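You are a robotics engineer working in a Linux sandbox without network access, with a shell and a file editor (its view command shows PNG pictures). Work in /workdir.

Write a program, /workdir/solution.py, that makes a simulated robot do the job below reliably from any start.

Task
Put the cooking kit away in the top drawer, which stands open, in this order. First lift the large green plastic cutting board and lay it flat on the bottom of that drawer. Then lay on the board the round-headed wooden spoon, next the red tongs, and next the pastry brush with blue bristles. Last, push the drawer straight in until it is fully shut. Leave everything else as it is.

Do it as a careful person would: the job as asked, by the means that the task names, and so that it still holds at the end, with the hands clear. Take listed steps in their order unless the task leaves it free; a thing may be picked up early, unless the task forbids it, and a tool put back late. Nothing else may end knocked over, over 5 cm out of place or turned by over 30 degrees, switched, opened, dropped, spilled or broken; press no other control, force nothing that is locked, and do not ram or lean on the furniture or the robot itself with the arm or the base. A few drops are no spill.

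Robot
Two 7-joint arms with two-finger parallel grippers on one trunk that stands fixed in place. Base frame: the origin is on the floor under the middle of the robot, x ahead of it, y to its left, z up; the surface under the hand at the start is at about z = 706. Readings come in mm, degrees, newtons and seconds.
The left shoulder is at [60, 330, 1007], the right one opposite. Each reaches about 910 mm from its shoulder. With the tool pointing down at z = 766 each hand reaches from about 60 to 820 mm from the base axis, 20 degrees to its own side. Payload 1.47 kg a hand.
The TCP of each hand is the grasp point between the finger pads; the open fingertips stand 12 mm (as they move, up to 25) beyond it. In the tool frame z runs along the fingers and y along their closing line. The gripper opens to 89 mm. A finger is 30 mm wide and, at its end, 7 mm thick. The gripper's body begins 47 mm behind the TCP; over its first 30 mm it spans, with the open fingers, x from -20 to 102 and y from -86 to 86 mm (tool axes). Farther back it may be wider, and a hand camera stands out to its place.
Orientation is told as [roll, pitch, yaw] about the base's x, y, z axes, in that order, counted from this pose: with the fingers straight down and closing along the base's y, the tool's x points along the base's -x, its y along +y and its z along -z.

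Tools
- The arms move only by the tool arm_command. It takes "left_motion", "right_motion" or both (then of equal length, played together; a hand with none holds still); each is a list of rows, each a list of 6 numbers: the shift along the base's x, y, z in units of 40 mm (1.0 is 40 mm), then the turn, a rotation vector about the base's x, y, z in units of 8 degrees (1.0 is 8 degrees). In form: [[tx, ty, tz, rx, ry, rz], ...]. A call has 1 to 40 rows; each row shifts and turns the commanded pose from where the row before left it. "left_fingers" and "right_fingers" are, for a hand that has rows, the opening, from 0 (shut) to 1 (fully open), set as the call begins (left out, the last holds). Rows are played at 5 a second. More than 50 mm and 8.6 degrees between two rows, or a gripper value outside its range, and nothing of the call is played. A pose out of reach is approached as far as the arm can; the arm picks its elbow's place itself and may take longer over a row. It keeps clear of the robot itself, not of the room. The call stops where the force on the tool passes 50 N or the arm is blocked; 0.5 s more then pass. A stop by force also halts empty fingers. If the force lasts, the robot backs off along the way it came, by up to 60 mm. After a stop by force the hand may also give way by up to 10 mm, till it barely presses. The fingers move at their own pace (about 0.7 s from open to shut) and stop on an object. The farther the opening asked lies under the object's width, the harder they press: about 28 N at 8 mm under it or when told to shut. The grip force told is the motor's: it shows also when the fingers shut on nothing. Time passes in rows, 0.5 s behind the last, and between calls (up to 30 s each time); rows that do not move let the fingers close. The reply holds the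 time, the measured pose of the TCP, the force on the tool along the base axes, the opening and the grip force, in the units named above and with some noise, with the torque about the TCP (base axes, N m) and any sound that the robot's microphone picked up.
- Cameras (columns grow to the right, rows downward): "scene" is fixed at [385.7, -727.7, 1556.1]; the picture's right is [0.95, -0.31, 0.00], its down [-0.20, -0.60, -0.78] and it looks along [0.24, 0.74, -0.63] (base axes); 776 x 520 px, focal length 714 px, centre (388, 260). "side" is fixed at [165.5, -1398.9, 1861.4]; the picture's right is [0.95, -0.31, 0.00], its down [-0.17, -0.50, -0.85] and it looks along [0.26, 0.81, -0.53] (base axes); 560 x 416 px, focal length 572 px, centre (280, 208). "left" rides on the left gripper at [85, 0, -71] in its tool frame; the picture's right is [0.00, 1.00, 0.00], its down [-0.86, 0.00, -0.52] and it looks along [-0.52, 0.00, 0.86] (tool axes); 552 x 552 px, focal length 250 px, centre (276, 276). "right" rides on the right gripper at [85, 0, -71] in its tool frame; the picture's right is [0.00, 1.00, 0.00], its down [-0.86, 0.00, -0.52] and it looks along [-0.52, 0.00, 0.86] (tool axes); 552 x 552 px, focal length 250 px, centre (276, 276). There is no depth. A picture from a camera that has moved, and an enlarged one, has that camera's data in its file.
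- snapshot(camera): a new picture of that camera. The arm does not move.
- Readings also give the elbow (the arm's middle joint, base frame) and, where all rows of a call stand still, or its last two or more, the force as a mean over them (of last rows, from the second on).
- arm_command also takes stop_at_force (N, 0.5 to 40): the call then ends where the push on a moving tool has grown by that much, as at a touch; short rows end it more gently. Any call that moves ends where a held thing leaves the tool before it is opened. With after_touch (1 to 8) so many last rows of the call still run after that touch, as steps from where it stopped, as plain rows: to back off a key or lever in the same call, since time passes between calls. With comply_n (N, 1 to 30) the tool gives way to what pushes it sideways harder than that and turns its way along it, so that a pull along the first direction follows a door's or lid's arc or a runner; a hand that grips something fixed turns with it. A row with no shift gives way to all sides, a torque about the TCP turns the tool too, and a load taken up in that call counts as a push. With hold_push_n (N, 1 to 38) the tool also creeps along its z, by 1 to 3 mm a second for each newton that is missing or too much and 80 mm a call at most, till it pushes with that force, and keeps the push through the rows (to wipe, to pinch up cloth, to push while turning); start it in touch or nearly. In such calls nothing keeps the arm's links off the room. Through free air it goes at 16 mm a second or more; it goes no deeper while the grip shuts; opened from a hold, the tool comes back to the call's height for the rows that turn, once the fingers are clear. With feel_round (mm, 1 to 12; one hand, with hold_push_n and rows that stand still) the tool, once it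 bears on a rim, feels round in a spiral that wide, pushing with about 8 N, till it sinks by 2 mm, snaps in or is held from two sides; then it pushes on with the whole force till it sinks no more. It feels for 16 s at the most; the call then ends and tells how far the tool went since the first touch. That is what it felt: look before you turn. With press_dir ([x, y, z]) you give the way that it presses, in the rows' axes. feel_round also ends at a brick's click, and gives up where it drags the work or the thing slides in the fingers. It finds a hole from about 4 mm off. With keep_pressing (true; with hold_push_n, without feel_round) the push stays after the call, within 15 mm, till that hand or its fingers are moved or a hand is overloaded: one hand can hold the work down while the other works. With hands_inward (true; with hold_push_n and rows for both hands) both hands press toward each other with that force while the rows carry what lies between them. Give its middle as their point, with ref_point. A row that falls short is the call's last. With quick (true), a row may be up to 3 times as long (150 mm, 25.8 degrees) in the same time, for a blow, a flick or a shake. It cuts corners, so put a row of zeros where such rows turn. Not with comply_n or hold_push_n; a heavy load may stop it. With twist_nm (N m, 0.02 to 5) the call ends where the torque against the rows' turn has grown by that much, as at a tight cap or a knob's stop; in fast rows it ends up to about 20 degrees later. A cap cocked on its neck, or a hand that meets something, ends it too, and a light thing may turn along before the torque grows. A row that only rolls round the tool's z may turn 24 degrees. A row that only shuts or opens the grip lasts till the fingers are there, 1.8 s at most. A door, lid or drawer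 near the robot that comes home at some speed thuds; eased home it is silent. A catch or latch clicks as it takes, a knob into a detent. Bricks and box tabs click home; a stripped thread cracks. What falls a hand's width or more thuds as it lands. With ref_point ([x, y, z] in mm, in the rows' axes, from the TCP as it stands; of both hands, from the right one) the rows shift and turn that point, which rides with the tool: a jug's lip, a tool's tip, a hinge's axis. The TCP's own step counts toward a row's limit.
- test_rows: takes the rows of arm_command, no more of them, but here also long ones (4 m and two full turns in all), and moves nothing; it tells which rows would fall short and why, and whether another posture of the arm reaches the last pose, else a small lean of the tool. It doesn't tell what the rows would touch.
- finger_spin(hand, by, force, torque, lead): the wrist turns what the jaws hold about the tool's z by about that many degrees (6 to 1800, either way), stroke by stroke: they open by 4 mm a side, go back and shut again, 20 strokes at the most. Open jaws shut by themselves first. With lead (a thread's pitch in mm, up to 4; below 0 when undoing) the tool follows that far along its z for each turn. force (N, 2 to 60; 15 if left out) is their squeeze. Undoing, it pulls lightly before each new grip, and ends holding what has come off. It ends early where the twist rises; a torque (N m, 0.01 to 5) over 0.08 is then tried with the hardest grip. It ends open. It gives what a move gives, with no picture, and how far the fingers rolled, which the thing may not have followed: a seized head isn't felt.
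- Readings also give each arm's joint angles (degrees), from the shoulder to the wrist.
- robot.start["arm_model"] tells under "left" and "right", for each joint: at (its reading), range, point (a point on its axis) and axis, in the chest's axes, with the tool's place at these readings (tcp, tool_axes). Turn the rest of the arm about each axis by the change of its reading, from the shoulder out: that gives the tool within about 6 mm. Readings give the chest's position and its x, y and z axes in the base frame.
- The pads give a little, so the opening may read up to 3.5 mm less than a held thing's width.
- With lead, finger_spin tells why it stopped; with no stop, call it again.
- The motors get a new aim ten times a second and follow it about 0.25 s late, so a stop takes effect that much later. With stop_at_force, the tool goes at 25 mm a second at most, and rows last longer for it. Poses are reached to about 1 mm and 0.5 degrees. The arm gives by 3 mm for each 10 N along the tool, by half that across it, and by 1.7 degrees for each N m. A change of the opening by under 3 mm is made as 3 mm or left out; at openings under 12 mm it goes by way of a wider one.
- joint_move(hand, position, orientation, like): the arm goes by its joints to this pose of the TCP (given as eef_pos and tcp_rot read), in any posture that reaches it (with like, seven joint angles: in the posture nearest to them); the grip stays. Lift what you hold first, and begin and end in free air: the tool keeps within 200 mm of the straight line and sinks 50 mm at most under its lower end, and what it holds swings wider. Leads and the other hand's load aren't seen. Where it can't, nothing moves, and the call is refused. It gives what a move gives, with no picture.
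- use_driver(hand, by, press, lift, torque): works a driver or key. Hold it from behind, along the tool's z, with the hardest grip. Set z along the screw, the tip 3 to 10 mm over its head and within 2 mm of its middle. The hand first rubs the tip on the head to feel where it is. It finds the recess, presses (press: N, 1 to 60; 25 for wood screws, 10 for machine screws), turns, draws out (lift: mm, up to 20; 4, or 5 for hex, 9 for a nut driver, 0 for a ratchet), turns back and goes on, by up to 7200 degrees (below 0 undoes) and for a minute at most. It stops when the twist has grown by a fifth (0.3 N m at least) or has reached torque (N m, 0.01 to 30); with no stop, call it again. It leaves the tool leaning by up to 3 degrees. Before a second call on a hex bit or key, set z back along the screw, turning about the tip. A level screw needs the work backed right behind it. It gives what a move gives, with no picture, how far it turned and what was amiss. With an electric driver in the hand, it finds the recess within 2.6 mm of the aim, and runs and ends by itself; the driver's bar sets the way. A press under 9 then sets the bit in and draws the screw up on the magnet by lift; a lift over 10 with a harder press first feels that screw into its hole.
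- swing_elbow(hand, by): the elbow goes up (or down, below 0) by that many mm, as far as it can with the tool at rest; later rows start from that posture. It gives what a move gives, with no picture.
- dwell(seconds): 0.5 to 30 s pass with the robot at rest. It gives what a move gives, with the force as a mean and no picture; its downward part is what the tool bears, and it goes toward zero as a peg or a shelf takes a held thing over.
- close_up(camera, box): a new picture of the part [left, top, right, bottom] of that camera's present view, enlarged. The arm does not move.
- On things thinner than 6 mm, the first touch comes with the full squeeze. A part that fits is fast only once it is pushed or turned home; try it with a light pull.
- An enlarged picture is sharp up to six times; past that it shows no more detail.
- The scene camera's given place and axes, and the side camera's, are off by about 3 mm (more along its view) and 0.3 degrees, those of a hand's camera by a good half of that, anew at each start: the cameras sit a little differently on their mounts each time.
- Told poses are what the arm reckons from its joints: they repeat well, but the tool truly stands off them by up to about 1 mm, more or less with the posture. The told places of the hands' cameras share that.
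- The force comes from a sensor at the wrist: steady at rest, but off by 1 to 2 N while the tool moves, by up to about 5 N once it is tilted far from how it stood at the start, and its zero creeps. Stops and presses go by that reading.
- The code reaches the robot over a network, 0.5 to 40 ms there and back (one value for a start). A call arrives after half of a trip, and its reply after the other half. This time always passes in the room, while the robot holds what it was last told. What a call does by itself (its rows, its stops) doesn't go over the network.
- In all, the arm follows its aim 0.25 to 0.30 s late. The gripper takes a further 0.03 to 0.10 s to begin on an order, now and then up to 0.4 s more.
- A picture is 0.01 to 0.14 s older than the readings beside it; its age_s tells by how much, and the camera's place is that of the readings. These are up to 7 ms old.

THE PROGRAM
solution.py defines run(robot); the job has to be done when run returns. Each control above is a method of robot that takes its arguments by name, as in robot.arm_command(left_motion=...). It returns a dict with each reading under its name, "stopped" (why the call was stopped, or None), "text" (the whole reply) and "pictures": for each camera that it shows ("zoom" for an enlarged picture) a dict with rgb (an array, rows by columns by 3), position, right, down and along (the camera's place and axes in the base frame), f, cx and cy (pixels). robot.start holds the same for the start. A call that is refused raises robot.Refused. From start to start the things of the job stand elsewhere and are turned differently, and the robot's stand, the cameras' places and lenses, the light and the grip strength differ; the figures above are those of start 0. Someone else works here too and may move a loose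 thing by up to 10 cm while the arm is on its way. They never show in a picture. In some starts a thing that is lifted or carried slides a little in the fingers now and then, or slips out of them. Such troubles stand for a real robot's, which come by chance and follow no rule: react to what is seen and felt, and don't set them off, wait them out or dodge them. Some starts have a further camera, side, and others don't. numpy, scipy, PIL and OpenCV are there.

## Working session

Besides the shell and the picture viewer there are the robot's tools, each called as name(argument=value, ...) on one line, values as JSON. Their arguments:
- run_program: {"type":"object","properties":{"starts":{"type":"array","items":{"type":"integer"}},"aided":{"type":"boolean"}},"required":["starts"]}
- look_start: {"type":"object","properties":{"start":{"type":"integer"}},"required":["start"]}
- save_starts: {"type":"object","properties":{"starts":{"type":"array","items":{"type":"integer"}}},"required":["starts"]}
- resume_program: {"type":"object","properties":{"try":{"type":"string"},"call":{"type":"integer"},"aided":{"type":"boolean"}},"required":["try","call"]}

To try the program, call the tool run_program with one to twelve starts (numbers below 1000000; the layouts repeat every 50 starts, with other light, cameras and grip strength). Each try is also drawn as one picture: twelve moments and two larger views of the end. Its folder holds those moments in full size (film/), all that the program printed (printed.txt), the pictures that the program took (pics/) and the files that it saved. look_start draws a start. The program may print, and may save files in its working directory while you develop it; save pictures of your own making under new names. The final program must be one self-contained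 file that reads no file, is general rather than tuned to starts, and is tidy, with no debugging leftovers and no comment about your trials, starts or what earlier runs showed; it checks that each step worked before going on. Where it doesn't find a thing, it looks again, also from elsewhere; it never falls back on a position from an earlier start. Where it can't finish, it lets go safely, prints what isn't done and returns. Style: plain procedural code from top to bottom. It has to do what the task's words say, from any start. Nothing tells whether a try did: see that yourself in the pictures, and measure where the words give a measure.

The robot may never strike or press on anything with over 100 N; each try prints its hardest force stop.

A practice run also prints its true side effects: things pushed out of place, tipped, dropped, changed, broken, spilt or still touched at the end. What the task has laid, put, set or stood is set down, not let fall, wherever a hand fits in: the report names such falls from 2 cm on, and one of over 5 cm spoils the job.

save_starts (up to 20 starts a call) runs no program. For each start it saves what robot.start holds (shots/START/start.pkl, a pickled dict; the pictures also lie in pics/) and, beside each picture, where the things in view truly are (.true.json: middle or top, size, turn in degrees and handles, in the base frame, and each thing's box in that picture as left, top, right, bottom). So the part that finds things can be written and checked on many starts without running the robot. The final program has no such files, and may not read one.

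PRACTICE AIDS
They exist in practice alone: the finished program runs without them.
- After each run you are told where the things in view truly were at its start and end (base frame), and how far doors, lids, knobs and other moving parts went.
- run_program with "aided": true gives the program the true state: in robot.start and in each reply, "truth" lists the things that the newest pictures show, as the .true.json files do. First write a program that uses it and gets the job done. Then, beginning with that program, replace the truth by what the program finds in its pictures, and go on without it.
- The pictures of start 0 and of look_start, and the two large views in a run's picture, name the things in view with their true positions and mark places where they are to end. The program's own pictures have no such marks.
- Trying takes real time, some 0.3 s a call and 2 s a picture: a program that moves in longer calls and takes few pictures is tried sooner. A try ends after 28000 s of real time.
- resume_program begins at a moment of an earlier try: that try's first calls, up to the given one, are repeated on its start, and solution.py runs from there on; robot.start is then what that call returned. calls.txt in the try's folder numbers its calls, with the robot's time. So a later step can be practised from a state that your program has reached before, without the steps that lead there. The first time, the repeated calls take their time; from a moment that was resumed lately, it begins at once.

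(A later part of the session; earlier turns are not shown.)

```bash
cd /workdir; grep -nE "see (board|spoon|tongs|brush)|plan|Setb|Done" runs/044_start22/log.txt | cut -c1-170 | head -120
```

```text
4:Done: find the drawer.
5:      see board [202.8 107.9 912.   89.8   0. ] 0.97 err [ 6.  -1.2] 0.1 true [204.  113.8 917. ] tilt 1 z [907.0, 926.0] @7
6:      see spoon [394.5 -89.6 850.  109.6   0. ] 0.89 err [-2.3  3.4] -0.1 true [396.9 -86.2 858. ] tilt 0 z [850.0, 866.0] @7
7:      see tongs [ 41.8 -89.  850.   92.6   0. ] 0.86 err [-10.5   0.2] -0.0 true [ 27.  -69.2 865. ] tilt 0 z [850.0, 880.0] @7
8:      see brush [ 125.  -251.6  850.    -0.     0. ] 0.98 err [ 3.  -5.8] 0.3 true [ 122.  -245.7  857. ] tilt 4 z [849.0, 864.0] @7
10:      see board [203.7 111.9 912.   89.5   0. ] 0.7 err [ 2.  -0.3] -0.2 true [204.  113.8 917. ] tilt 1 z [907.0, 926.0] @10
11:      see spoon [389.2 -88.7 850.  108.    0. ] 0.68 err [0.2 8.1] -1.7 true [396.9 -86.2 858. ] tilt 0 z [850.0, 866.0] @10
12:      see tongs [ 38.2 -81.3 850.   92.1   0. ] 0.84 err [-2.6  3.3] -0.6 true [ 27.  -69.2 865. ] tilt 0 z [850.0, 880.0] @10
13:      see brush [ 120.  -245.4  850.    -1.6    0. ] 0.79 err [-2.   0.3] -1.3 true [ 122.  -245.7  857. ] tilt 4 z [849.0, 864.0] @10
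25:      see board [146.9 106.1 912.   89.8   0. ] 0.94 err [ 6.1 -1. ] 0.1 true [148.  112.1 916. ] tilt 1 z [907.0, 925.0] @24
36:      see board [-37.6   0.6 705.5  89.8   0. ] 0.62 err [-2.4 -0. ] 0.1 true [-37.6  -1.9 711. ] tilt 0 z [705.0, 716.0] @36
37:      see spoon [395.4 -91.4 850.  109.3   0. ] 0.98 err [-4.4  3.1] -0.4 true [396.9 -86.2 858. ] tilt 0 z [850.0, 866.0] @36
38:      see tongs [ 40.4 -76.1 850.   92.8   0. ] 0.75 err [2.5 1. ] 0.1 true [ 27.  -69.2 865. ] tilt 0 z [850.0, 880.0] @36
39:      see brush [ 116.3 -244.6  850.    -2.6    0. ] 0.47 err [-5.8  1.1] -2.3 true [ 122.  -245.7  857. ] tilt 4 z [849.0, 864.0] @36
40:Done: lay the board in the drawer.
41:      see board [-37.1  -9.7 705.5  89.7   0. ] 0.53 err [7.9 0.6] 0.0 true [-37.6  -1.9 711. ] tilt 0 z [705.0, 716.0] @38
42:      see spoon [395.4 -91.4 850.  109.3   0. ] 0.98 err [-4.3  3.2] -0.4 true [396.9 -86.2 858. ] tilt 0 z [850.0, 866.0] @38
43:      see tongs [ 41.7 -88.2 850.   92.7   0. ] 0.88 err [-9.7  0.2] -0.0 true [ 27.  -69.2 865. ] tilt 0 z [850.0, 880.0] @38
44:      see brush [ 125.  -251.6  850.    -0.     0. ] 0.98 err [ 3.  -5.8] 0.3 true [ 122.  -245.7  857. ] tilt 4 z [849.0, 864.0] @38
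45:   plan carry spoon 0.8 None
46:   plan drag spoon 0.1 None
47:   plan rake spoon 12.0 ('right', 'tongs', 41, 50, '[-117.8  -68. ]', -80)
50:      see board [-38.3  -3.6 705.5  89.9   0. ] 0.4 err [ 1.7 -0.6] 0.2 true [-37.6  -1.9 711. ] tilt 0 z [705.0, 716.0] @42
51:      see spoon [ 165.  -245.7  850.    -0.     0. ] 0.44 err [-72.  272.1] -109.7 true [396.9 -86.2 858. ] tilt 0 z [850.0, 866.0] @42
52:      see tongs [ 40.1 -79.5 850.   92.7   0. ] 0.92 err [-0.9  1.4] 0.0 true [ 27.  -69.2 865. ] tilt 0 z [850.0, 880.0] @42
53:      see brush [ 121.1 -245.5  850.     0.4    0. ] 0.63 err [-1.   0.2] 0.7 true [ 122.  -245.7  857. ] tilt 4 z [849.0, 864.0] @42
54:   plan rake spoon 21.8 ('right', 'tongs', 31, 50, '[-117.8  -68. ]', -82)
59:      see tongs [ 40.5 -79.2 850.   92.8   0. ] 0.91 err [-0.6  1. ] 0.1 true [ 27.  -69.2 865. ] tilt 0 z [850.0, 880.0] @49
75:      see board [-36.4  -9.8 705.5  90.3   0. ] 0.33 err [7.9 1.3] 0.6 true [-37.6  -1.9 711. ] tilt 0 z [705.0, 716.0] @66
76:      see spoon [ 334.  -121.7  850.   135.2    0. ] 0.76 err [ 3.4 -1. ] 0.5 true [ 335.7 -124.9  858. ] tilt 0 z [850.0, 866.0] @66
77:      see tongs [207.5 113.6 912.   23.5   0. ] 0.63 err [-1.   2.1] 0.8 true [213.1 128.8 921. ] tilt 2 z [902.0, 940.0] @66
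78:      see brush [ 356.7 -153.4  850.   -47.4    0. ] 0.0 err [234.2  93.6] -47.1 true [ 122.  -245.7  857. ] tilt 4 z [849.0, 864.0] @66
80:      see board [ 23.1  47.8 705.5  -0.2   0. ] 0.35 err [-50.   60.5] -89.9 true [-37.6  -1.9 711. ] tilt 0 z [705.0, 716.0] @69
81:      see spoon [ 334.6 -130.5  850.   135.2    0. ] 0.98 err [-3.2  4.7] 0.6 true [ 335.7 -124.9  858. ] tilt 0 z [850.0, 866.0] @69
82:      see tongs [209.2 106.5 912.   23.6   0. ] 0.92 err [-2.1 -5. ] 0.9 true [213.1 128.8 921. ] tilt 2 z [902.0, 940.0] @69
83:      see brush [ 125.  -251.6  850.    -0.     0. ] 0.98 err [ 3.  -5.8] 0.3 true [ 122.  -245.7  857. ] tilt 4 z [849.0, 864.0] @69
84:   plan carry spoon 0.4 None
85:   plan drag spoon 0.9 ('right', 'spoon', 138, 55, '[-111.1  -29.8]', -25)
88:      see board [-37.5  -9.9 705.5  89.7   0. ] 0.52 err [8.1 0.2] 0.1 true [-37.6  -1.9 711. ] tilt 0 z [705.0, 716.0] @73
89:      see spoon [ 334.1 -122.4  850.   135.1    0. ] 0.84 err [ 2.9 -0.7] 0.4 true [ 335.7 -124.9  858. ] tilt 0 z [850.0, 866.0] @73
90:      see tongs [208.5 109.4 912.   22.4   0. ] 0.67 err [-1.7 -2.1] -0.3 true [213.1 128.8 921. ] tilt 2 z [902.0, 940.0] @73
91:      see brush [257.7 -47.2 850.  134.    0. ] 0.0 err [134.6 199.3] 134.3 true [ 122.  -245.7  857. ] tilt 4 z [849.0, 864.0] @73
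92:   plan drag spoon 0.4 ('right', 'spoon', 138, 55, '[-111.1  -29.8]', -24)
98:      see board [-37.4 -10.  705.5  89.7   0. ] 0.52 err [8.1 0.2] 0.1 true [-37.6  -1.9 711. ] tilt 0 z [705.0, 716.0] @80
99:      see spoon [ 222.3 -153.7  850.   134.7    0. ] 0.76 err [ 2.  -0.2] 0.0 true [ 223.5 -155.3  858. ] tilt 13 z [844.0, 873.0] @80
100:      see tongs [208.4 109.  912.   23.    0. ] 0.8 err [-1.9 -2.4] 0.4 true [213.1 128.8 921. ] tilt 2 z [902.0, 940.0] @80
101:      see brush [ 203.2 -130.7  850.   -33.9    0. ] 0.0 err [ 80.6 115.5] -33.6 true [ 122.  -245.7  857. ] tilt 4 z [849.0, 864.0] @80
103:      see board [-37.2 -10.2 705.5  89.8   0. ] 0.48 err [8.3 0.5] 0.1 true [-37.6  -1.9 711. ] tilt 0 z [705.0, 716.0] @83
104:      see spoon [ 223.3 -161.4  850.   134.8    0. ] 0.99 err [-4.2  4.5] 0.1 true [ 223.5 -155.3  858. ] tilt 13 z [844.0, 873.0] @83
105:      see tongs [209.2 106.5 912.   23.6   0. ] 0.92 err [-2.1 -5. ] 0.9 true [213.1 128.8 921. ] tilt 2 z [902.0, 940.0] @83
106:      see brush [ 125.2 -251.6  850.    -0.     0. ] 0.98 err [ 3.2 -5.9] 0.3 true [ 122.  -245.7  857. ] tilt 4 z [849.0, 864.0] @83
107:   plan carry spoon 2.6 ('right', 'spoon', 40, 41, '[-57.2 -10.1 716.5  89.8]', 121)
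108:   plan drag spoon 3.2 ('right', 'spoon', 138, 20, '[-99.6  57.5]', -40)
111:      see board [-37.3  -9.6 705.5  90.    0. ] 0.52 err [7.7 0.4] 0.3 true [-37.6  -1.9 711. ] tilt 0 z [705.0, 716.0] @87
112:      see spoon [ 222.8 -152.8  850.   135.     0. ] 0.88 err [ 2.3 -1.2] 0.3 true [ 223.5 -155.3  858. ] tilt 13 z [844.0, 873.0] @87
113:      see tongs [212.7 109.6 912.   22.3   0. ] 0.78 err [ 2.3 -3.6] -0.4 true [213.1 128.8 921. ] tilt 2 z [902.0, 940.0] @87
114:      see brush [ 125.1 -243.3  850.     1.1    0. ] 0.73 err [3.  2.5] 1.4 true [ 122.  -245.7  857. ] tilt 4 z [849.0, 864.0] @87
115:   plan drag spoon 1.4 ('right', 'spoon', 138, 20, '[-99.6  57.5]', -32)
121:      see board [-40.1  -2.  705.5  87.8   0. ] 0.27 err [ 0.2 -2.5] -1.9 true [-37.6  -1.9 711. ] tilt 0 z [705.0, 716.0] @94
122:      see spoon [126.5 -92.3 850.  137.1   0. ] 0.84 err [ 1.9 -1.5] 0.4 true [126.9 -94.8 858. ] tilt 0 z [850.0, 866.0] @94
123:      see tongs [212.4 112.5 912.   21.6   0. ] 0.56 err [ 3.1 -0.7] -1.1 true [213.1 128.8 921. ] tilt 2 z [902.0, 940.0] @94
124:      see brush [ 174.  -131.2  850.   -41.7    0. ] 0.0 err [ 51.3 114.8] -41.4 true [ 122.  -245.7  857. ] tilt 4 z [849.0, 864.0] @94
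126:      see board [-36.7 -10.2 705.5  90.1   0. ] 0.42 err [8.4 0.9] 0.4 true [-37.6  -1.9 711. ] tilt 0 z [705.0, 716.0] @97
127:      see spoon [ 127.3 -101.7  850.   136.8    0. ] 0.98 err [-5.1  4.8] 0.1 true [126.9 -94.8 858. ] tilt 0 z [850.0, 866.0] @97
128:      see tongs [209.2 106.6 912.   23.6   0. ] 0.92 err [-2.1 -5. ] 0.9 true [213.1 128.8 921. ] tilt 2 z [902.0, 940.0] @97
129:      see brush [ 125.  -251.6  850.     0.     0. ] 0.98 err [ 3.  -5.8] 0.3 true [ 122.  -245.7  857. ] tilt 4 z [849.0, 864.0] @97
130:   plan carry spoon 3.1 ('right', 'spoon', 40, 15, '[-68.7 -10.3 716.5  90.1]', 106)
131:   plan drag spoon 2.3 ('right', 'spoon', 138, 20, '[-72.4 -19.4]', -27)
134:      see board [-37.3   0.7 705.5  89.7   0. ] 0.38 err [-2.6  0.3] -0.0 true [-37.6  -1.9 711. ] tilt 0 z [705.0, 716.0] @101
135:      see spoon [125.9 -92.4 850.  136.9   0. ] 0.87 err [ 2.3 -1. ] 0.2 true [126.9 -94.8 858. ] tilt 0 z [850.0, 866.0] @101
136:      see tongs [211.1 111.9 912.   21.3   0. ] 0.56 err [ 1.7 -0.8] -1.4 true [213.1 128.8 921. ] tilt 2 z [902.0, 940.0] @101
137:      see brush [ 118.3 -241.3  850.    -0.2    0. ] 0.08 err [-3.8  4.4] 0.1 true [ 122.  -245.7  857. ] tilt 4 z [849.0, 864.0] @101
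138:   plan drag spoon 2.4 ('right', 'spoon', 138, 20, '[-72.4 -19.4]', -25)
144:      see board [-39.7  -1.1 705.5  89.9   0. ] 0.39 err [-0.8 -2. ] 0.2 true [-37.6  -1.9 711. ] tilt 0 z [705.0, 716.0] @108
145:      see spoon [  49.9 -116.2  850.   131.5    0. ] 0.85 err [ 2.9 -1.4] 0.8 true [  50.7 -119.4  858. ] tilt 13 z [845.0, 871.0] @108
146:      see tongs [214.7 109.6 912.   22.8   0. ] 0.76 err [ 4.1 -4.3] 0.1 true [213.1 128.8 921. ] tilt 2 z [902.0, 940.0] @108
147:      see brush [ 126.2 -192.9  850.   -45.5    0. ] 0.24 err [ 3.8 52.9] -45.2 true [ 122.  -245.7  857. ] tilt 4 z [849.0, 864.0] @108
149:      see board [-36.7  -9.9 705.5  90.1   0. ] 0.46 err [8. 1.] 0.4 true [-37.6  -1.9 711. ] tilt 0 z [705.0, 716.0] @111
150:      see spoon [  51.3 -125.9  850.   131.7    0. ] 0.97 err [-5.4  3.8] 1.0 true [  50.7 -119.4  858. ] tilt 13 z [845.0, 871.0] @111
151:      see tongs [209.2 106.5 912.   23.6   0. ] 0.92 err [-2.1 -5. ] 0.9 true [213.1 128.8 921. ] tilt 2 z [902.0, 940.0] @111
152:      see brush [ 125.  -251.5  850.     0.     0. ] 0.97 err [ 3.  -5.7] 0.4 true [ 122.  -245.7  857. ] tilt 4 z [849.0, 864.0] @111
153:   plan carry spoon 1.9 ('right', 'spoon', 40, 15, '[-68.7 -10.  716.5  90.1]', 101)
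154:   plan drag spoon 1.2 ('right', 'spoon', -113, 20, '[19.4 72.4]', -4)
157:      see board [-35.5  -1.4 705.5  89.4   0. ] 0.38 err [-0.5  2.2] -0.3 true [-37.6  -1.9 711. ] tilt 0 z [705.0, 716.0] @115
158:      see spoon [  49.9 -114.3  850.   131.6    0. ] 0.98 err [ 4.4 -2.7] 0.9 true [  50.7 -119.4  858. ] tilt 13 z [845.0, 871.0] @115
159:      see tongs [210.  106.3 912.   24.1   0. ] 0.89 err [-1.5 -5.6] 1.4 true [213.1 128.8 921. ] tilt 2 z [902.0, 940.0] @115
160:      see brush [ 119.4 -243.8  850.    -0.9    0. ] 0.43 err [-2.7  1.9] -0.6 true [ 122.  -245.7  857. ] tilt 4 z [849.0, 864.0] @115
161:   plan carry spoon 1.2 ('right', 'spoon', 40, 15, '[-67.5  -1.  716.5  89.4]', 104)
166:      see spoon [  48.4 -113.1  850.   131.5    0. ] 0.7 err [ 6.2 -2.3] 0.8 true [  50.7 -119.4  858. ] tilt 13 z [845.0, 871.0] @122
177:      see board [-37.1  -4.7 705.5  89.4   0. ] 0.43 err [2.8 0.6] -0.3 true [-37.6  -1.9 711. ] tilt 0 z [705.0, 716.0] @134
178:      see spoon [-66.4  -0.7 716.5  89.3   0. ] 0.99 err [ 3.1 -0.2] -0.4 true [-66.7  -3.7 724. ] tilt 13 z [711.0, 737.0] @134
179:      see tongs [209.2 106.5 912.   23.6   0. ] 0.9 err [-2.1 -5.1] 0.9 true [213.1 128.8 921. ] tilt 2 z [902.0, 940.0] @134
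180:      see brush [ 125.  -251.2  850.    -0.1    0. ] 0.97 err [ 3.  -5.5] 0.2 true [ 122.  -245.7  857. ] tilt 4 z [849.0, 864.0] @134
182:Done: lay the spoon on the board.
183:      see board [-37.   -9.7 705.5  89.8   0. ] 0.53 err [7.8 0.7] 0.1 true [-37.6  -1.9 711. ] tilt 0 z [705.0, 716.0] @137
184:      see spoon [-67.6 -11.6 716.5  89.6   0. ] 1.0 err [-7.9  0.9] -0.1 true [-66.7  -3.7 724. ] tilt 13 z [711.0, 737.0] @137
185:      see tongs [209.2 106.5 912.   23.6   0. ] 0.92 err [-2.1 -5. ] 0.9 true [213.1 128.8 921. ] tilt 2 z [902.0, 940.0] @137
186:      see brush [ 125.  -251.6  850.    -0.     0. ] 0.98 err [ 2.9 -5.8] 0.3 true [ 122.  -245.7  857. ] tilt 4 z [849.0, 864.0] @137
187:   plan carry tongs 1.5 ('right', 'tongs', -85, 30, '[-123.    -9.3  716.5  -90.2]', 88)
188:   plan drag tongs 1.7 ('left', 'tongs', -58, 40, '[-111.1  -29.8]', -32)
192:      see board [ 22.4 -67.5 705.5  -0.1   0. ] 0.32 err [65.3 60.4] -89.8 true [-37.6  -1.9 711. ] tilt 0 z [705.0, 716.0] @142
193:      see spoon [-67.7  -8.5 716.5  89.3   0. ] 0.69 err [-4.8  1. ] -0.4 true [-66.7  -3.7 724. ] tilt 13 z [711.0, 737.0] @142
194:      see tongs [209.1 109.9 912.   23.    0. ] 0.74 err [-0.9 -1.9] 0.3 true [213.1 128.8 921. ] tilt 2 z [902.0, 940.0] @142
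195:      see brush [ 122.1 -243.8  850.    -1.3    0. ] 0.61 err [0.1 1.9] -1.0 true [ 122.  -245.7  857. ] tilt 4 z [849.0, 864.0] @142
196:   plan drag tongs 1.4 ('left', 'tongs', -59, 40, '[-111.1  -29.8]', -30)
202:      see board [-39.3  -5.6 705.5  89.6   0. ] 0.46 err [ 3.7 -1.6] -0.1 true [-37.6  -1.9 711. ] tilt 0 z [705.0, 716.0] @149
203:      see spoon [-69.2  -4.8 716.5  89.5   0. ] 0.87 err [-1.1  2.5] -0.2 true [-66.7  -3.7 724. ] tilt 13 z [711.0, 737.0] @149
204:      see tongs [205.4 108.6 912.   26.    0. ] 0.93 err [-1.2 -0.9] 0.3 true [209.  126.8 921. ] tilt 2 z [902.0, 940.0] @149
205:      see brush [ 120.4 -244.4  850.    -1.1    0. ] 0.88 err [-1.7  1.4] -0.8 true [ 122.  -245.7  857. ] tilt 4 z [849.0, 864.0] @149
207:      see board [-36.5  -9.8 705.5  89.5   0. ] 0.48 err [8.  1.2] -0.2 true [-37.6  -1.9 711. ] tilt 0 z [705.0, 716.0] @152
208:      see spoon [-67.5 -11.7 716.5  89.5   0. ] 1.0 err [-8.   0.8] -0.1 true [-66.7  -3.7 724. ] tilt 13 z [711.0, 737.0] @152
209:      see tongs [206.3 104.8 912.   26.6   0. ] 0.92 err [-2.  -4.6] 0.9 true [209.  126.8 921. ] tilt 2 z [902.0, 940.0] @152
210:      see brush [ 125.  -251.5  850.    -0.     0. ] 0.98 err [ 3.  -5.8] 0.3 true [ 122.  -245.7  857. ] tilt 4 z [849.0, 864.0] @152
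211:   plan carry tongs 1.3 ('right', 'tongs', -85, 30, '[-122.5   -9.   716.5  -90.5]', 88)
212:   plan drag tongs 1.6 ('left', 'tongs', -88, 40, '[-111.1  -29.8]', -32)
215:      see board [ 22.7 -63.1 705.5  -0.8   0. ] 0.22 err [60.9 60.6] 89.6 true [-37.6  -1.9 711. ] tilt 0 z [705.0, 716.0] @156
216:      see spoon [-69.1  -4.9 716.5  89.7   0. ] 0.61 err [-1.2  2.4] 0.0 true [-66.7  -3.7 724. ] tilt 13 z [711.0, 737.0] @156
217:      see tongs [207.2 108.3 912.   25.9   0. ] 0.73 err [ 0.3 -1.9] 0.2 true [209.  126.8 921. ] tilt 2 z [902.0, 940.0] @156
218:      see brush [ 121.3 -244.4  850.    -1.1    0. ] 0.91 err [-0.7  1.3] -0.8 true [ 122.  -245.7  857. ] tilt 4 z [849.0, 864.0] @156
219:   plan drag tongs 1.2 ('left', 'tongs', -88, 40, '[-111.1  -29.8]', -30)
```

View /workdir/runs/044_start22/film.png

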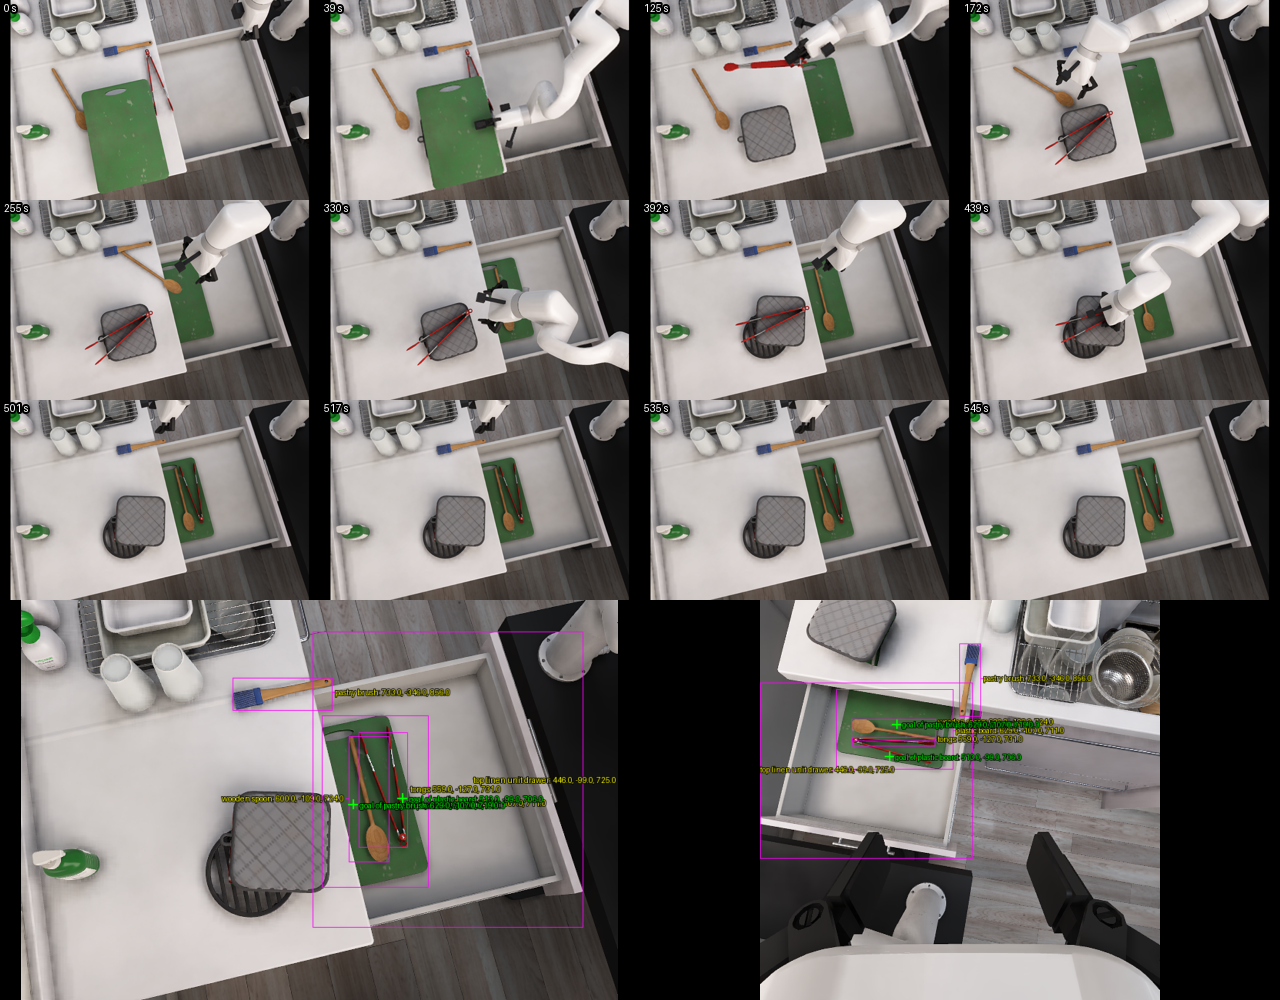

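```bash
cd /workdir; sed -n 14,37p runs/044_start22/log.txt | cut -c1-200; echo; for s in 25 35 38 16 18 29 31 32 37 11 20; do echo $s $(grep -B5 "Done: lay the board" runs/044_start$s/log.txt | grep "see board" | tail -1| cut -c1-130); done
```

```text
  [11] 21s joi l [-334.   496.6 1237.1] t35 y-11 F [ 0.1 -0.2  0.8] w 88.9 0.0 q [ -9 -57  -8 127   8  78 -25] like [-10 -56  -8 126   8  78 -25]  
  [12] 24s joi r [ -44.3  105.2 1060.1] t60 y-0 F [ 0.   0.4 -0.1] w 88.9 0.0 q [ 31   9   5 110 -79  32   7] like [ 38   9  -2 110 -78  31   7]  
  [13] 26s arm r [  7.9 113.6 920.3] t86 y0 F [-0.1  0.5 -0.3] w 30.2 0.0 q [  42   33   -3  108 -131   56   63]   
  [14] 30s arm r [ 65.1 114.2 914.7] t86 y0 F [-0.1  0.4 -0.3] w 30.2 0.0 q [  38   42   -4   95 -133   51   61]   
  [15] 31s arm r [ 65.1 113.5 916.4] t89 y0 F [ 1.1  2.  -0.1] w 11.2 27.1 q [  39   42   -4   96 -135   55   63]   
  [16] 32s arm r [ 64.9 113.1 916.4] t89 y0 F [ 0.2  2.3 -0.2] w 11.2 26.5 q [  39   42   -4   96 -135   55   63]   
  [17] 34s arm r [  9.5 112.9 916.7] t89 y0 F [ 2.5  0.2 -1.2] w 11.2 26.3 q [  42   35   -3  108 -133   61   65]   
  [18] 36s arm r [  8.5 111.9 913.7] t86 y-0 F [ 0.   0.3 -0.1] w 29.9 0.1 q [  41   34   -3  107 -130   56   63]   
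  [19] 40s arm r [ 59.3 114.7 916.5] t86 y0 F [-0.4  0.3 -0.1] w 29.9 0.1 q [  38   40   -3   96 -132   52   61]   
  [20] 40s arm r [ 59.2 113.7 915.6] t90 y0 F [0.5 1.6 0.5] w 11.2 27.3 q [  39   42   -4   97 -135   56   64]   
  [21] 42s arm r [ 59.1 113.2 915.2] t90 y0 F [0.  0.9 0.5] w 11.2 26.7 q [  39   42   -4   97 -135   57   64]   
      see board [146.9 106.1 912.   89.8   0. ] 0.94 err [ 6.1 -1. ] 0.1 true [148.  112.1 916. ] tilt 1 z [907.0, 925.0] @24
  [25] 45s arm r [ 59.7 112.6 953.2] t87 y-0 F [  0.    0.4 -10.1] w 11.2 27.2 q [  38   37   -4   97 -131   50   59]   
  [26] 51s arm r [-190.8   -1.3  892.3] t51 y1 F [-0.1  0.  -9.6] w 11.2 26.4 q [  41   -5   -8  146 -105   26   38]   
  [27] 54s arm r [-190.6    1.   856.2] t51 y1 F [0.3 0.2 0.1] w 11.9 0.1 q [  41    1   -8  145 -114   27   49]  stopped in row 10 (right hand): the force on the tool changed by as much as was asked;
  [28] 55s arm r [-187.1    0.7  859.4] t50 y1 F [-0.2  0.3 -0.1] w 22.0 0.0 q [  41    1   -8  144 -113   26   48]   
  [29] 57s arm r [-192.1    0.7  885.7] t51 y1 F [-0.1  0.  -0.4] w 58.0 0.0 q [  40   -4   -8  146 -107   26   40]   
  [30] 60s arm r [-255.2   -0.3  759.8] t50 y1 F [0.  0.2 0. ] w 58.0 0.0 q [  45   13   -1  150 -124   39   72]   
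  [31] 64s arm r [-262.4   -0.8  744.3] t26 y1 F [-0.3 -0.1  0. ] w 58.0 0.0 q [ 38  15  -7 144 -98  11  36]   
  [32] 67s arm r [-275.5    0.7 1059.4] t22 y2 F [-0.  -0.1  0. ] w 58.0 0.0 q [ 48 -29  -5 135 -20  59 -40]   
  [33] 68s joi r [-200.2  -13.3 1061.3] t30 y27 F [ 0.1 -0.2 -0.3] w 58.0 0.0 q [ 27 -25   1 137   0  38   0] like [ 27 -25   0 137   0  38   0]  
  [34] 70s arm r [-200.2  -13.3 1061.5] t30 y27 F [-0.1 -0.2  0.2] w 88.9 0.0 q [ 27 -25   1 138   0  38   0]   
      see board [-37.6   0.6 705.5  89.8   0. ] 0.62 err [-2.4 -0. ] 0.1 true [-37.6  -1.9 711. ] tilt 0 z [705.0, 716.0] @36
      see spoon [395.4 -91.4 850.  109.3   0. ] 0.98 err [-4.4  3.1] -0.4 true [396.9 -86.2 858. ] tilt 0 z [850.0, 866.0] @36

25 see board [-140. 0.1 705.5 90.1 0. ] 0.99 err [ 0. -0.2] 0.3 true [-139.8 0.1 711. ] tilt 0 z [705.0, 716.0]
35 see board [-130.1 0.5 705.5 -90.1 0. ] 0.97 err [ 2.8 -0.7] -0.1 true [-129.3 3.2 711. ] tilt 0 z [705.0, 716.0]
38 see board [-126.8 -4.4 705.5 89.9 0. ] 0.81 err [-0.6 1.5] -0.1 true [-128.2 -5. 711. ] tilt 0 z [705.0, 716.0]
16 see board [-140.6 -0.8 705.5 89.4 0. ] 0.99 err [-0.1 0.9] 0.3 true [-141.5 -0.9 711. ] tilt 0 z [705.0, 716.0]
18 see board [-137.1 2.4 705.5 89.8 0. ] 0.98 err [-1. 1.2] 0.5 true [-138.3 1.4 711. ] tilt 0 z [705.0, 716.0]
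29 see board [-134.3 3.4 705.5 90. 0. ] 0.98 err [ 0.6 -1.3] -0.0 true [-133. 4. 711.] tilt 0 z [705.0, 716.0] @3
31 see board [-138.7 2.2 705.5 90.1 0. ] 0.98 err [ 0.3 -1.8] 0.0 true [-136.8 2.5 711. ] tilt 0 z [705.0, 716.0]
32 see board [-133.2 -0.5 705.5 90. 0. ] 0.98 err [1.6 2.9] 0.2 true [-136.1 1.1 711. ] tilt 0 z [705.0, 716.0] @3
37 see board [-131.2 0.1 705.5 90.1 0. ] 0.99 err [-3. 1.] 0.2 true [-132.2 -2.9 711. ] tilt 0 z [705.0, 716.0] @3
11 see board [-163.5 22.7 705.5 102.5 0. ] 0.9 err [ 0.3 -0.1] -0.5 true [-163.5 23. 711. ] tilt 0 z [705.0, 716.0]
20 see board [-136.6 -3.6 705.5 90.1 0. ] 0.94 err [-2.3 5. ] -0.7 true [-141.6 -6. 711. ] tilt 0 z [705.0, 716.0]
```

```bash
cd /workdir; grep -nE "see (spoon)|plan|Setb|Done" runs/044_start16/log.txt | cut -c1-150 | head -70
```

```text
4:Done: find the drawer.
6:      see spoon [382.9 -90.  850.   -8.6   0. ] 0.91 err [-7.7 -1. ] -0.7 true [390.7 -90.  858. ] tilt 0 z [850.0, 866.0] @7
11:      see spoon [393.6 -92.8 850.   -9.    0. ] 0.66 err [ 3.3 -2.3] -1.1 true [390.7 -90.  858. ] tilt 0 z [850.0, 866.0] @10
36:      see spoon [382.9 -91.6 850.   -8.1   0. ] 0.98 err [-7.5 -2.6] -0.2 true [390.7 -90.  858. ] tilt 0 z [850.0, 866.0] @35
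39:Done: lay the board in the drawer.
41:      see spoon [382.5 -90.7 850.   -8.1   0. ] 0.98 err [-8.  -1.8] -0.2 true [390.7 -90.  858. ] tilt 0 z [850.0, 866.0] @37
44:   plan carry spoon 0.8 None
45:   plan drag spoon 0.1 None
46:   plan rake spoon 38.4 ('right', 'tongs', -48, 60, '[-96.2 -96.2]', -77)
51:      see spoon [389.2 -91.5 850.   -7.5   0. ] 0.94 err [-1.3 -1.7] 0.4 true [390.7 -90.  858. ] tilt 0 z [850.0, 866.0] @42
54:   plan rake spoon 22.1 ('right', 'tongs', -47, 60, '[-96.2 -96.2]', -73)
75:      see spoon [388.  -88.1 850.   -8.4   0. ] 0.97 err [-2.9  1.5] -0.5 true [390.7 -90.  858. ] tilt 0 z [850.0, 866.0] @65
80:      see spoon [382.6 -90.7 850.   -8.1   0. ] 0.98 err [-7.9 -1.8] -0.2 true [390.7 -90.  858. ] tilt 0 z [850.0, 866.0] @68
83:   plan carry spoon 0.7 None
84:   plan drag spoon 0.1 None
85:   plan rake spoon 17.3 ('left', 'tongs', -32, 60, '[-96.2 -96.2]', -76)
90:      see spoon [397.3 -89.8 850.   -8.    0. ] 0.95 err [6.5 1.1] -0.1 true [390.7 -90.  858. ] tilt 0 z [850.0, 866.0] @73
93:   plan rake spoon 6.2 ('left', 'tongs', -13, 60, '[-96.2 -96.2]', -75)
114:      see spoon [ 385.  -133.5  850.    20.6    0. ] 0.92 err [4.  1.2] -1.5 true [ 381.8 -136.   858. ] tilt 0 z [850.0, 866.0] @96
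119:      see spoon [ 372.8 -136.2  850.    21.8    0. ] 0.97 err [-8.4  3.3] -0.3 true [ 381.8 -136.   858. ] tilt 0 z [850.0, 866.0] @99
122:   plan carry spoon 1.2 ('right', 'spoon', -140, 60, '[100.  -90.  850.   21.8]', 118)
123:   plan drag spoon 0.2 ('right', 'spoon', -138, 68, '[-115.    0.]', 53)
128:      see spoon [ 375.6 -135.8  850.    21.8    0. ] 0.99 err [-5.6  2.5] -0.3 true [ 381.8 -136.   858. ] tilt 0 z [850.0, 866.0] @104
131:   plan carry spoon 0.7 ('right', 'spoon', -140, 61, '[100.  -90.  850.   21.8]', 164)
136:      see spoon [ 375.1 -135.2  850.    21.8    0. ] 0.98 err [-5.8  3.3] -0.3 true [ 381.8 -136.   858. ] tilt 0 z [850.0, 866.0] @111
138:Setback: the fingers missed the spoon.
146:      see spoon [ 380.2 -132.6  850.    21.6    0. ] 0.98 err [-6.8  3.2] -0.5 true [ 387.8 -133.   858. ] tilt 0 z [850.0, 866.0] @122
149:   plan carry spoon 0.4 None
150:   plan drag spoon 0.1 None
151:   plan rake spoon 9.6 ('left', 'tongs', -139, 60, '[-117.8   68. ]', -55)
155:      see spoon [ 388.7 -133.8  850.    20.5    0. ] 0.84 err [ 0.6 -1.1] -1.6 true [ 387.8 -133.   858. ] tilt 0 z [850.0, 866.0] @126
158:   plan rake spoon 5.7 ('left', 'tongs', -138, 60, '[-117.8   68. ]', -53)
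182:      see spoon [ 379.6 -114.5  850.     4.2    0. ] 0.95 err [ 1.7 -1.6] -0.9 true [ 377.7 -113.1  858. ] tilt 0 z [850.0, 866.0] @152
188:      see spoon [ 369.7 -113.8  850.     5.3    0. ] 0.98 err [-8.1 -0. ] 0.2 true [ 377.7 -113.1  858. ] tilt 0 z [850.0, 866.0] @158
191:   plan carry spoon 1.5 ('right', 'spoon', -140, 60, '[ 160.  -210.   850.     5.3]', 94)
192:   plan drag spoon 0.3 ('right', 'spoon', -138, 68, '[-111.1  -29.8]', 52)
196:      see spoon [ 376.8 -112.   850.     5.6    0. ] 0.96 err [-0.8  1.1] 0.5 true [ 377.7 -113.1  858. ] tilt 0 z [850.0, 866.0] @162
199:   plan carry spoon 0.5 None
200:Setback: the spoon can't be got at from here.
205:      see spoon [ 370.3 -113.7  850.     5.4    0. ] 0.98 err [-7.4  0. ] 0.3 true [ 377.7 -113.1  858. ] tilt 0 z [850.0, 866.0] @169
208:   plan carry spoon 1.4 ('right', 'spoon', -140, 60, '[ 130.  -240.   850.     5.4]', 116)
209:   plan drag spoon 0.2 ('right', 'spoon', -138, 68, '[-111.1  -29.8]', 75)
213:      see spoon [ 371.2 -113.   850.     5.4    0. ] 0.99 err [-6.5  0.7] 0.3 true [ 377.7 -113.1  858. ] tilt 0 z [850.0, 866.0] @173
216:   plan carry spoon 0.8 ('right', 'spoon', -140, 60, '[ 130.  -240.   850.     5.4]', 153)
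221:      see spoon [ 371.7 -112.9  850.     5.6    0. ] 0.98 err [-6.   0.7] 0.6 true [ 377.7 -113.1  858. ] tilt 0 z [850.0, 866.0] @180
223:Setback: the fingers missed the spoon.
231:      see spoon [ 376.8 -111.3  850.     5.3    0. ] 0.98 err [-8.   0.4] 0.2 true [ 384.7 -111.   858. ] tilt 13 z [845.0, 871.0] @191
234:   plan carry spoon 0.4 None
235:   plan drag spoon 0.1 None
236:   plan rake spoon 10.1 ('left', 'tongs', -189, 60, '[-48.  -83.1]', -41)
240:      see spoon [ 386.4 -111.7  850.     4.2    0. ] 0.92 err [ 1.6 -0.8] -0.9 true [ 384.7 -111.   858. ] tilt 13 z [845.0, 871.0] @195
243:   plan rake spoon 5.0 ('left', 'tongs', -191, 60, '[-48.  -83.1]', -41)
265:      see spoon [ 389.3 -138.6  850.    22.2    0. ] 0.86 err [ 1.1 -1.1] -1.9 true [ 387.8 -138.   858. ] tilt 0 z [850.0, 866.0] @219
271:      see spoon [ 381.5 -137.3  850.    23.8    0. ] 0.96 err [-5.4  3.2] -0.3 true [ 387.8 -138.   858. ] tilt 0 z [850.0, 866.0] @225
274:   plan carry spoon 0.5 None
275:   plan drag spoon 0.1 None
276:   plan rake spoon 8.7 ('right', 'brush', 266, 60, '[-117.8   68. ]', -51)
280:      see spoon [ 380.1 -140.6  850.    23.6    0. ] 0.99 err [-8.   0.8] -0.5 true [ 387.8 -138.   858. ] tilt 0 z [850.0, 866.0] @229
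283:   plan rake spoon 4.2 ('right', 'brush', 260, 60, '[-117.8   68. ]', -51)
304:      see spoon [ 368.6 -108.8  850.    -1.4    0. ] 0.9 err [-6.  -2.9] 0.5 true [ 374.7 -106.1  858. ] tilt 0 z [850.0, 866.0] @252
310:      see spoon [ 366.7 -106.4  850.    -2.2    0. ] 0.98 err [-8.  -0.6] -0.3 true [ 374.7 -106.1  858. ] tilt 0 z [850.0, 866.0] @258
313:   plan carry spoon 0.9 ('right', 'spoon', -140, 61, '[ 130.  -150.   850.    12.8]', 145)
314:   plan drag spoon 0.3 ('right', 'spoon', -138, 68, '[-99.6 -57.5]', 64)
318:      see spoon [ 373.9 -104.4  850.    -1.6    0. ] 0.96 err [-0.8  1.7] 0.3 true [ 374.7 -106.1  858. ] tilt 0 z [850.0, 866.0] @262
321:   plan carry spoon 0.4 None
322:Setback: the spoon can't be got at from here.
327:      see spoon [ 366.8 -106.4  850.    -2.2    0. ] 0.98 err [-7.9 -0.6] -0.3 true [ 374.7 -106.1  858. ] tilt 0 z [850.0, 866.0] @269
330:   plan carry spoon 0.8 ('right', 'spoon', -140, 61, '[ 130.  -150.   850.    12.8]', 165)
331:   plan drag spoon 0.2 ('right', 'spoon', -138, 68, '[-99.6 -57.5]', 84)
335:      see spoon [ 373.6 -104.8  850.    -1.6    0. ] 0.96 err [-1.1  1.2] 0.3 true [ 374.7 -106.1  858. ] tilt 0 z [850.0, 866.0] @273
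```

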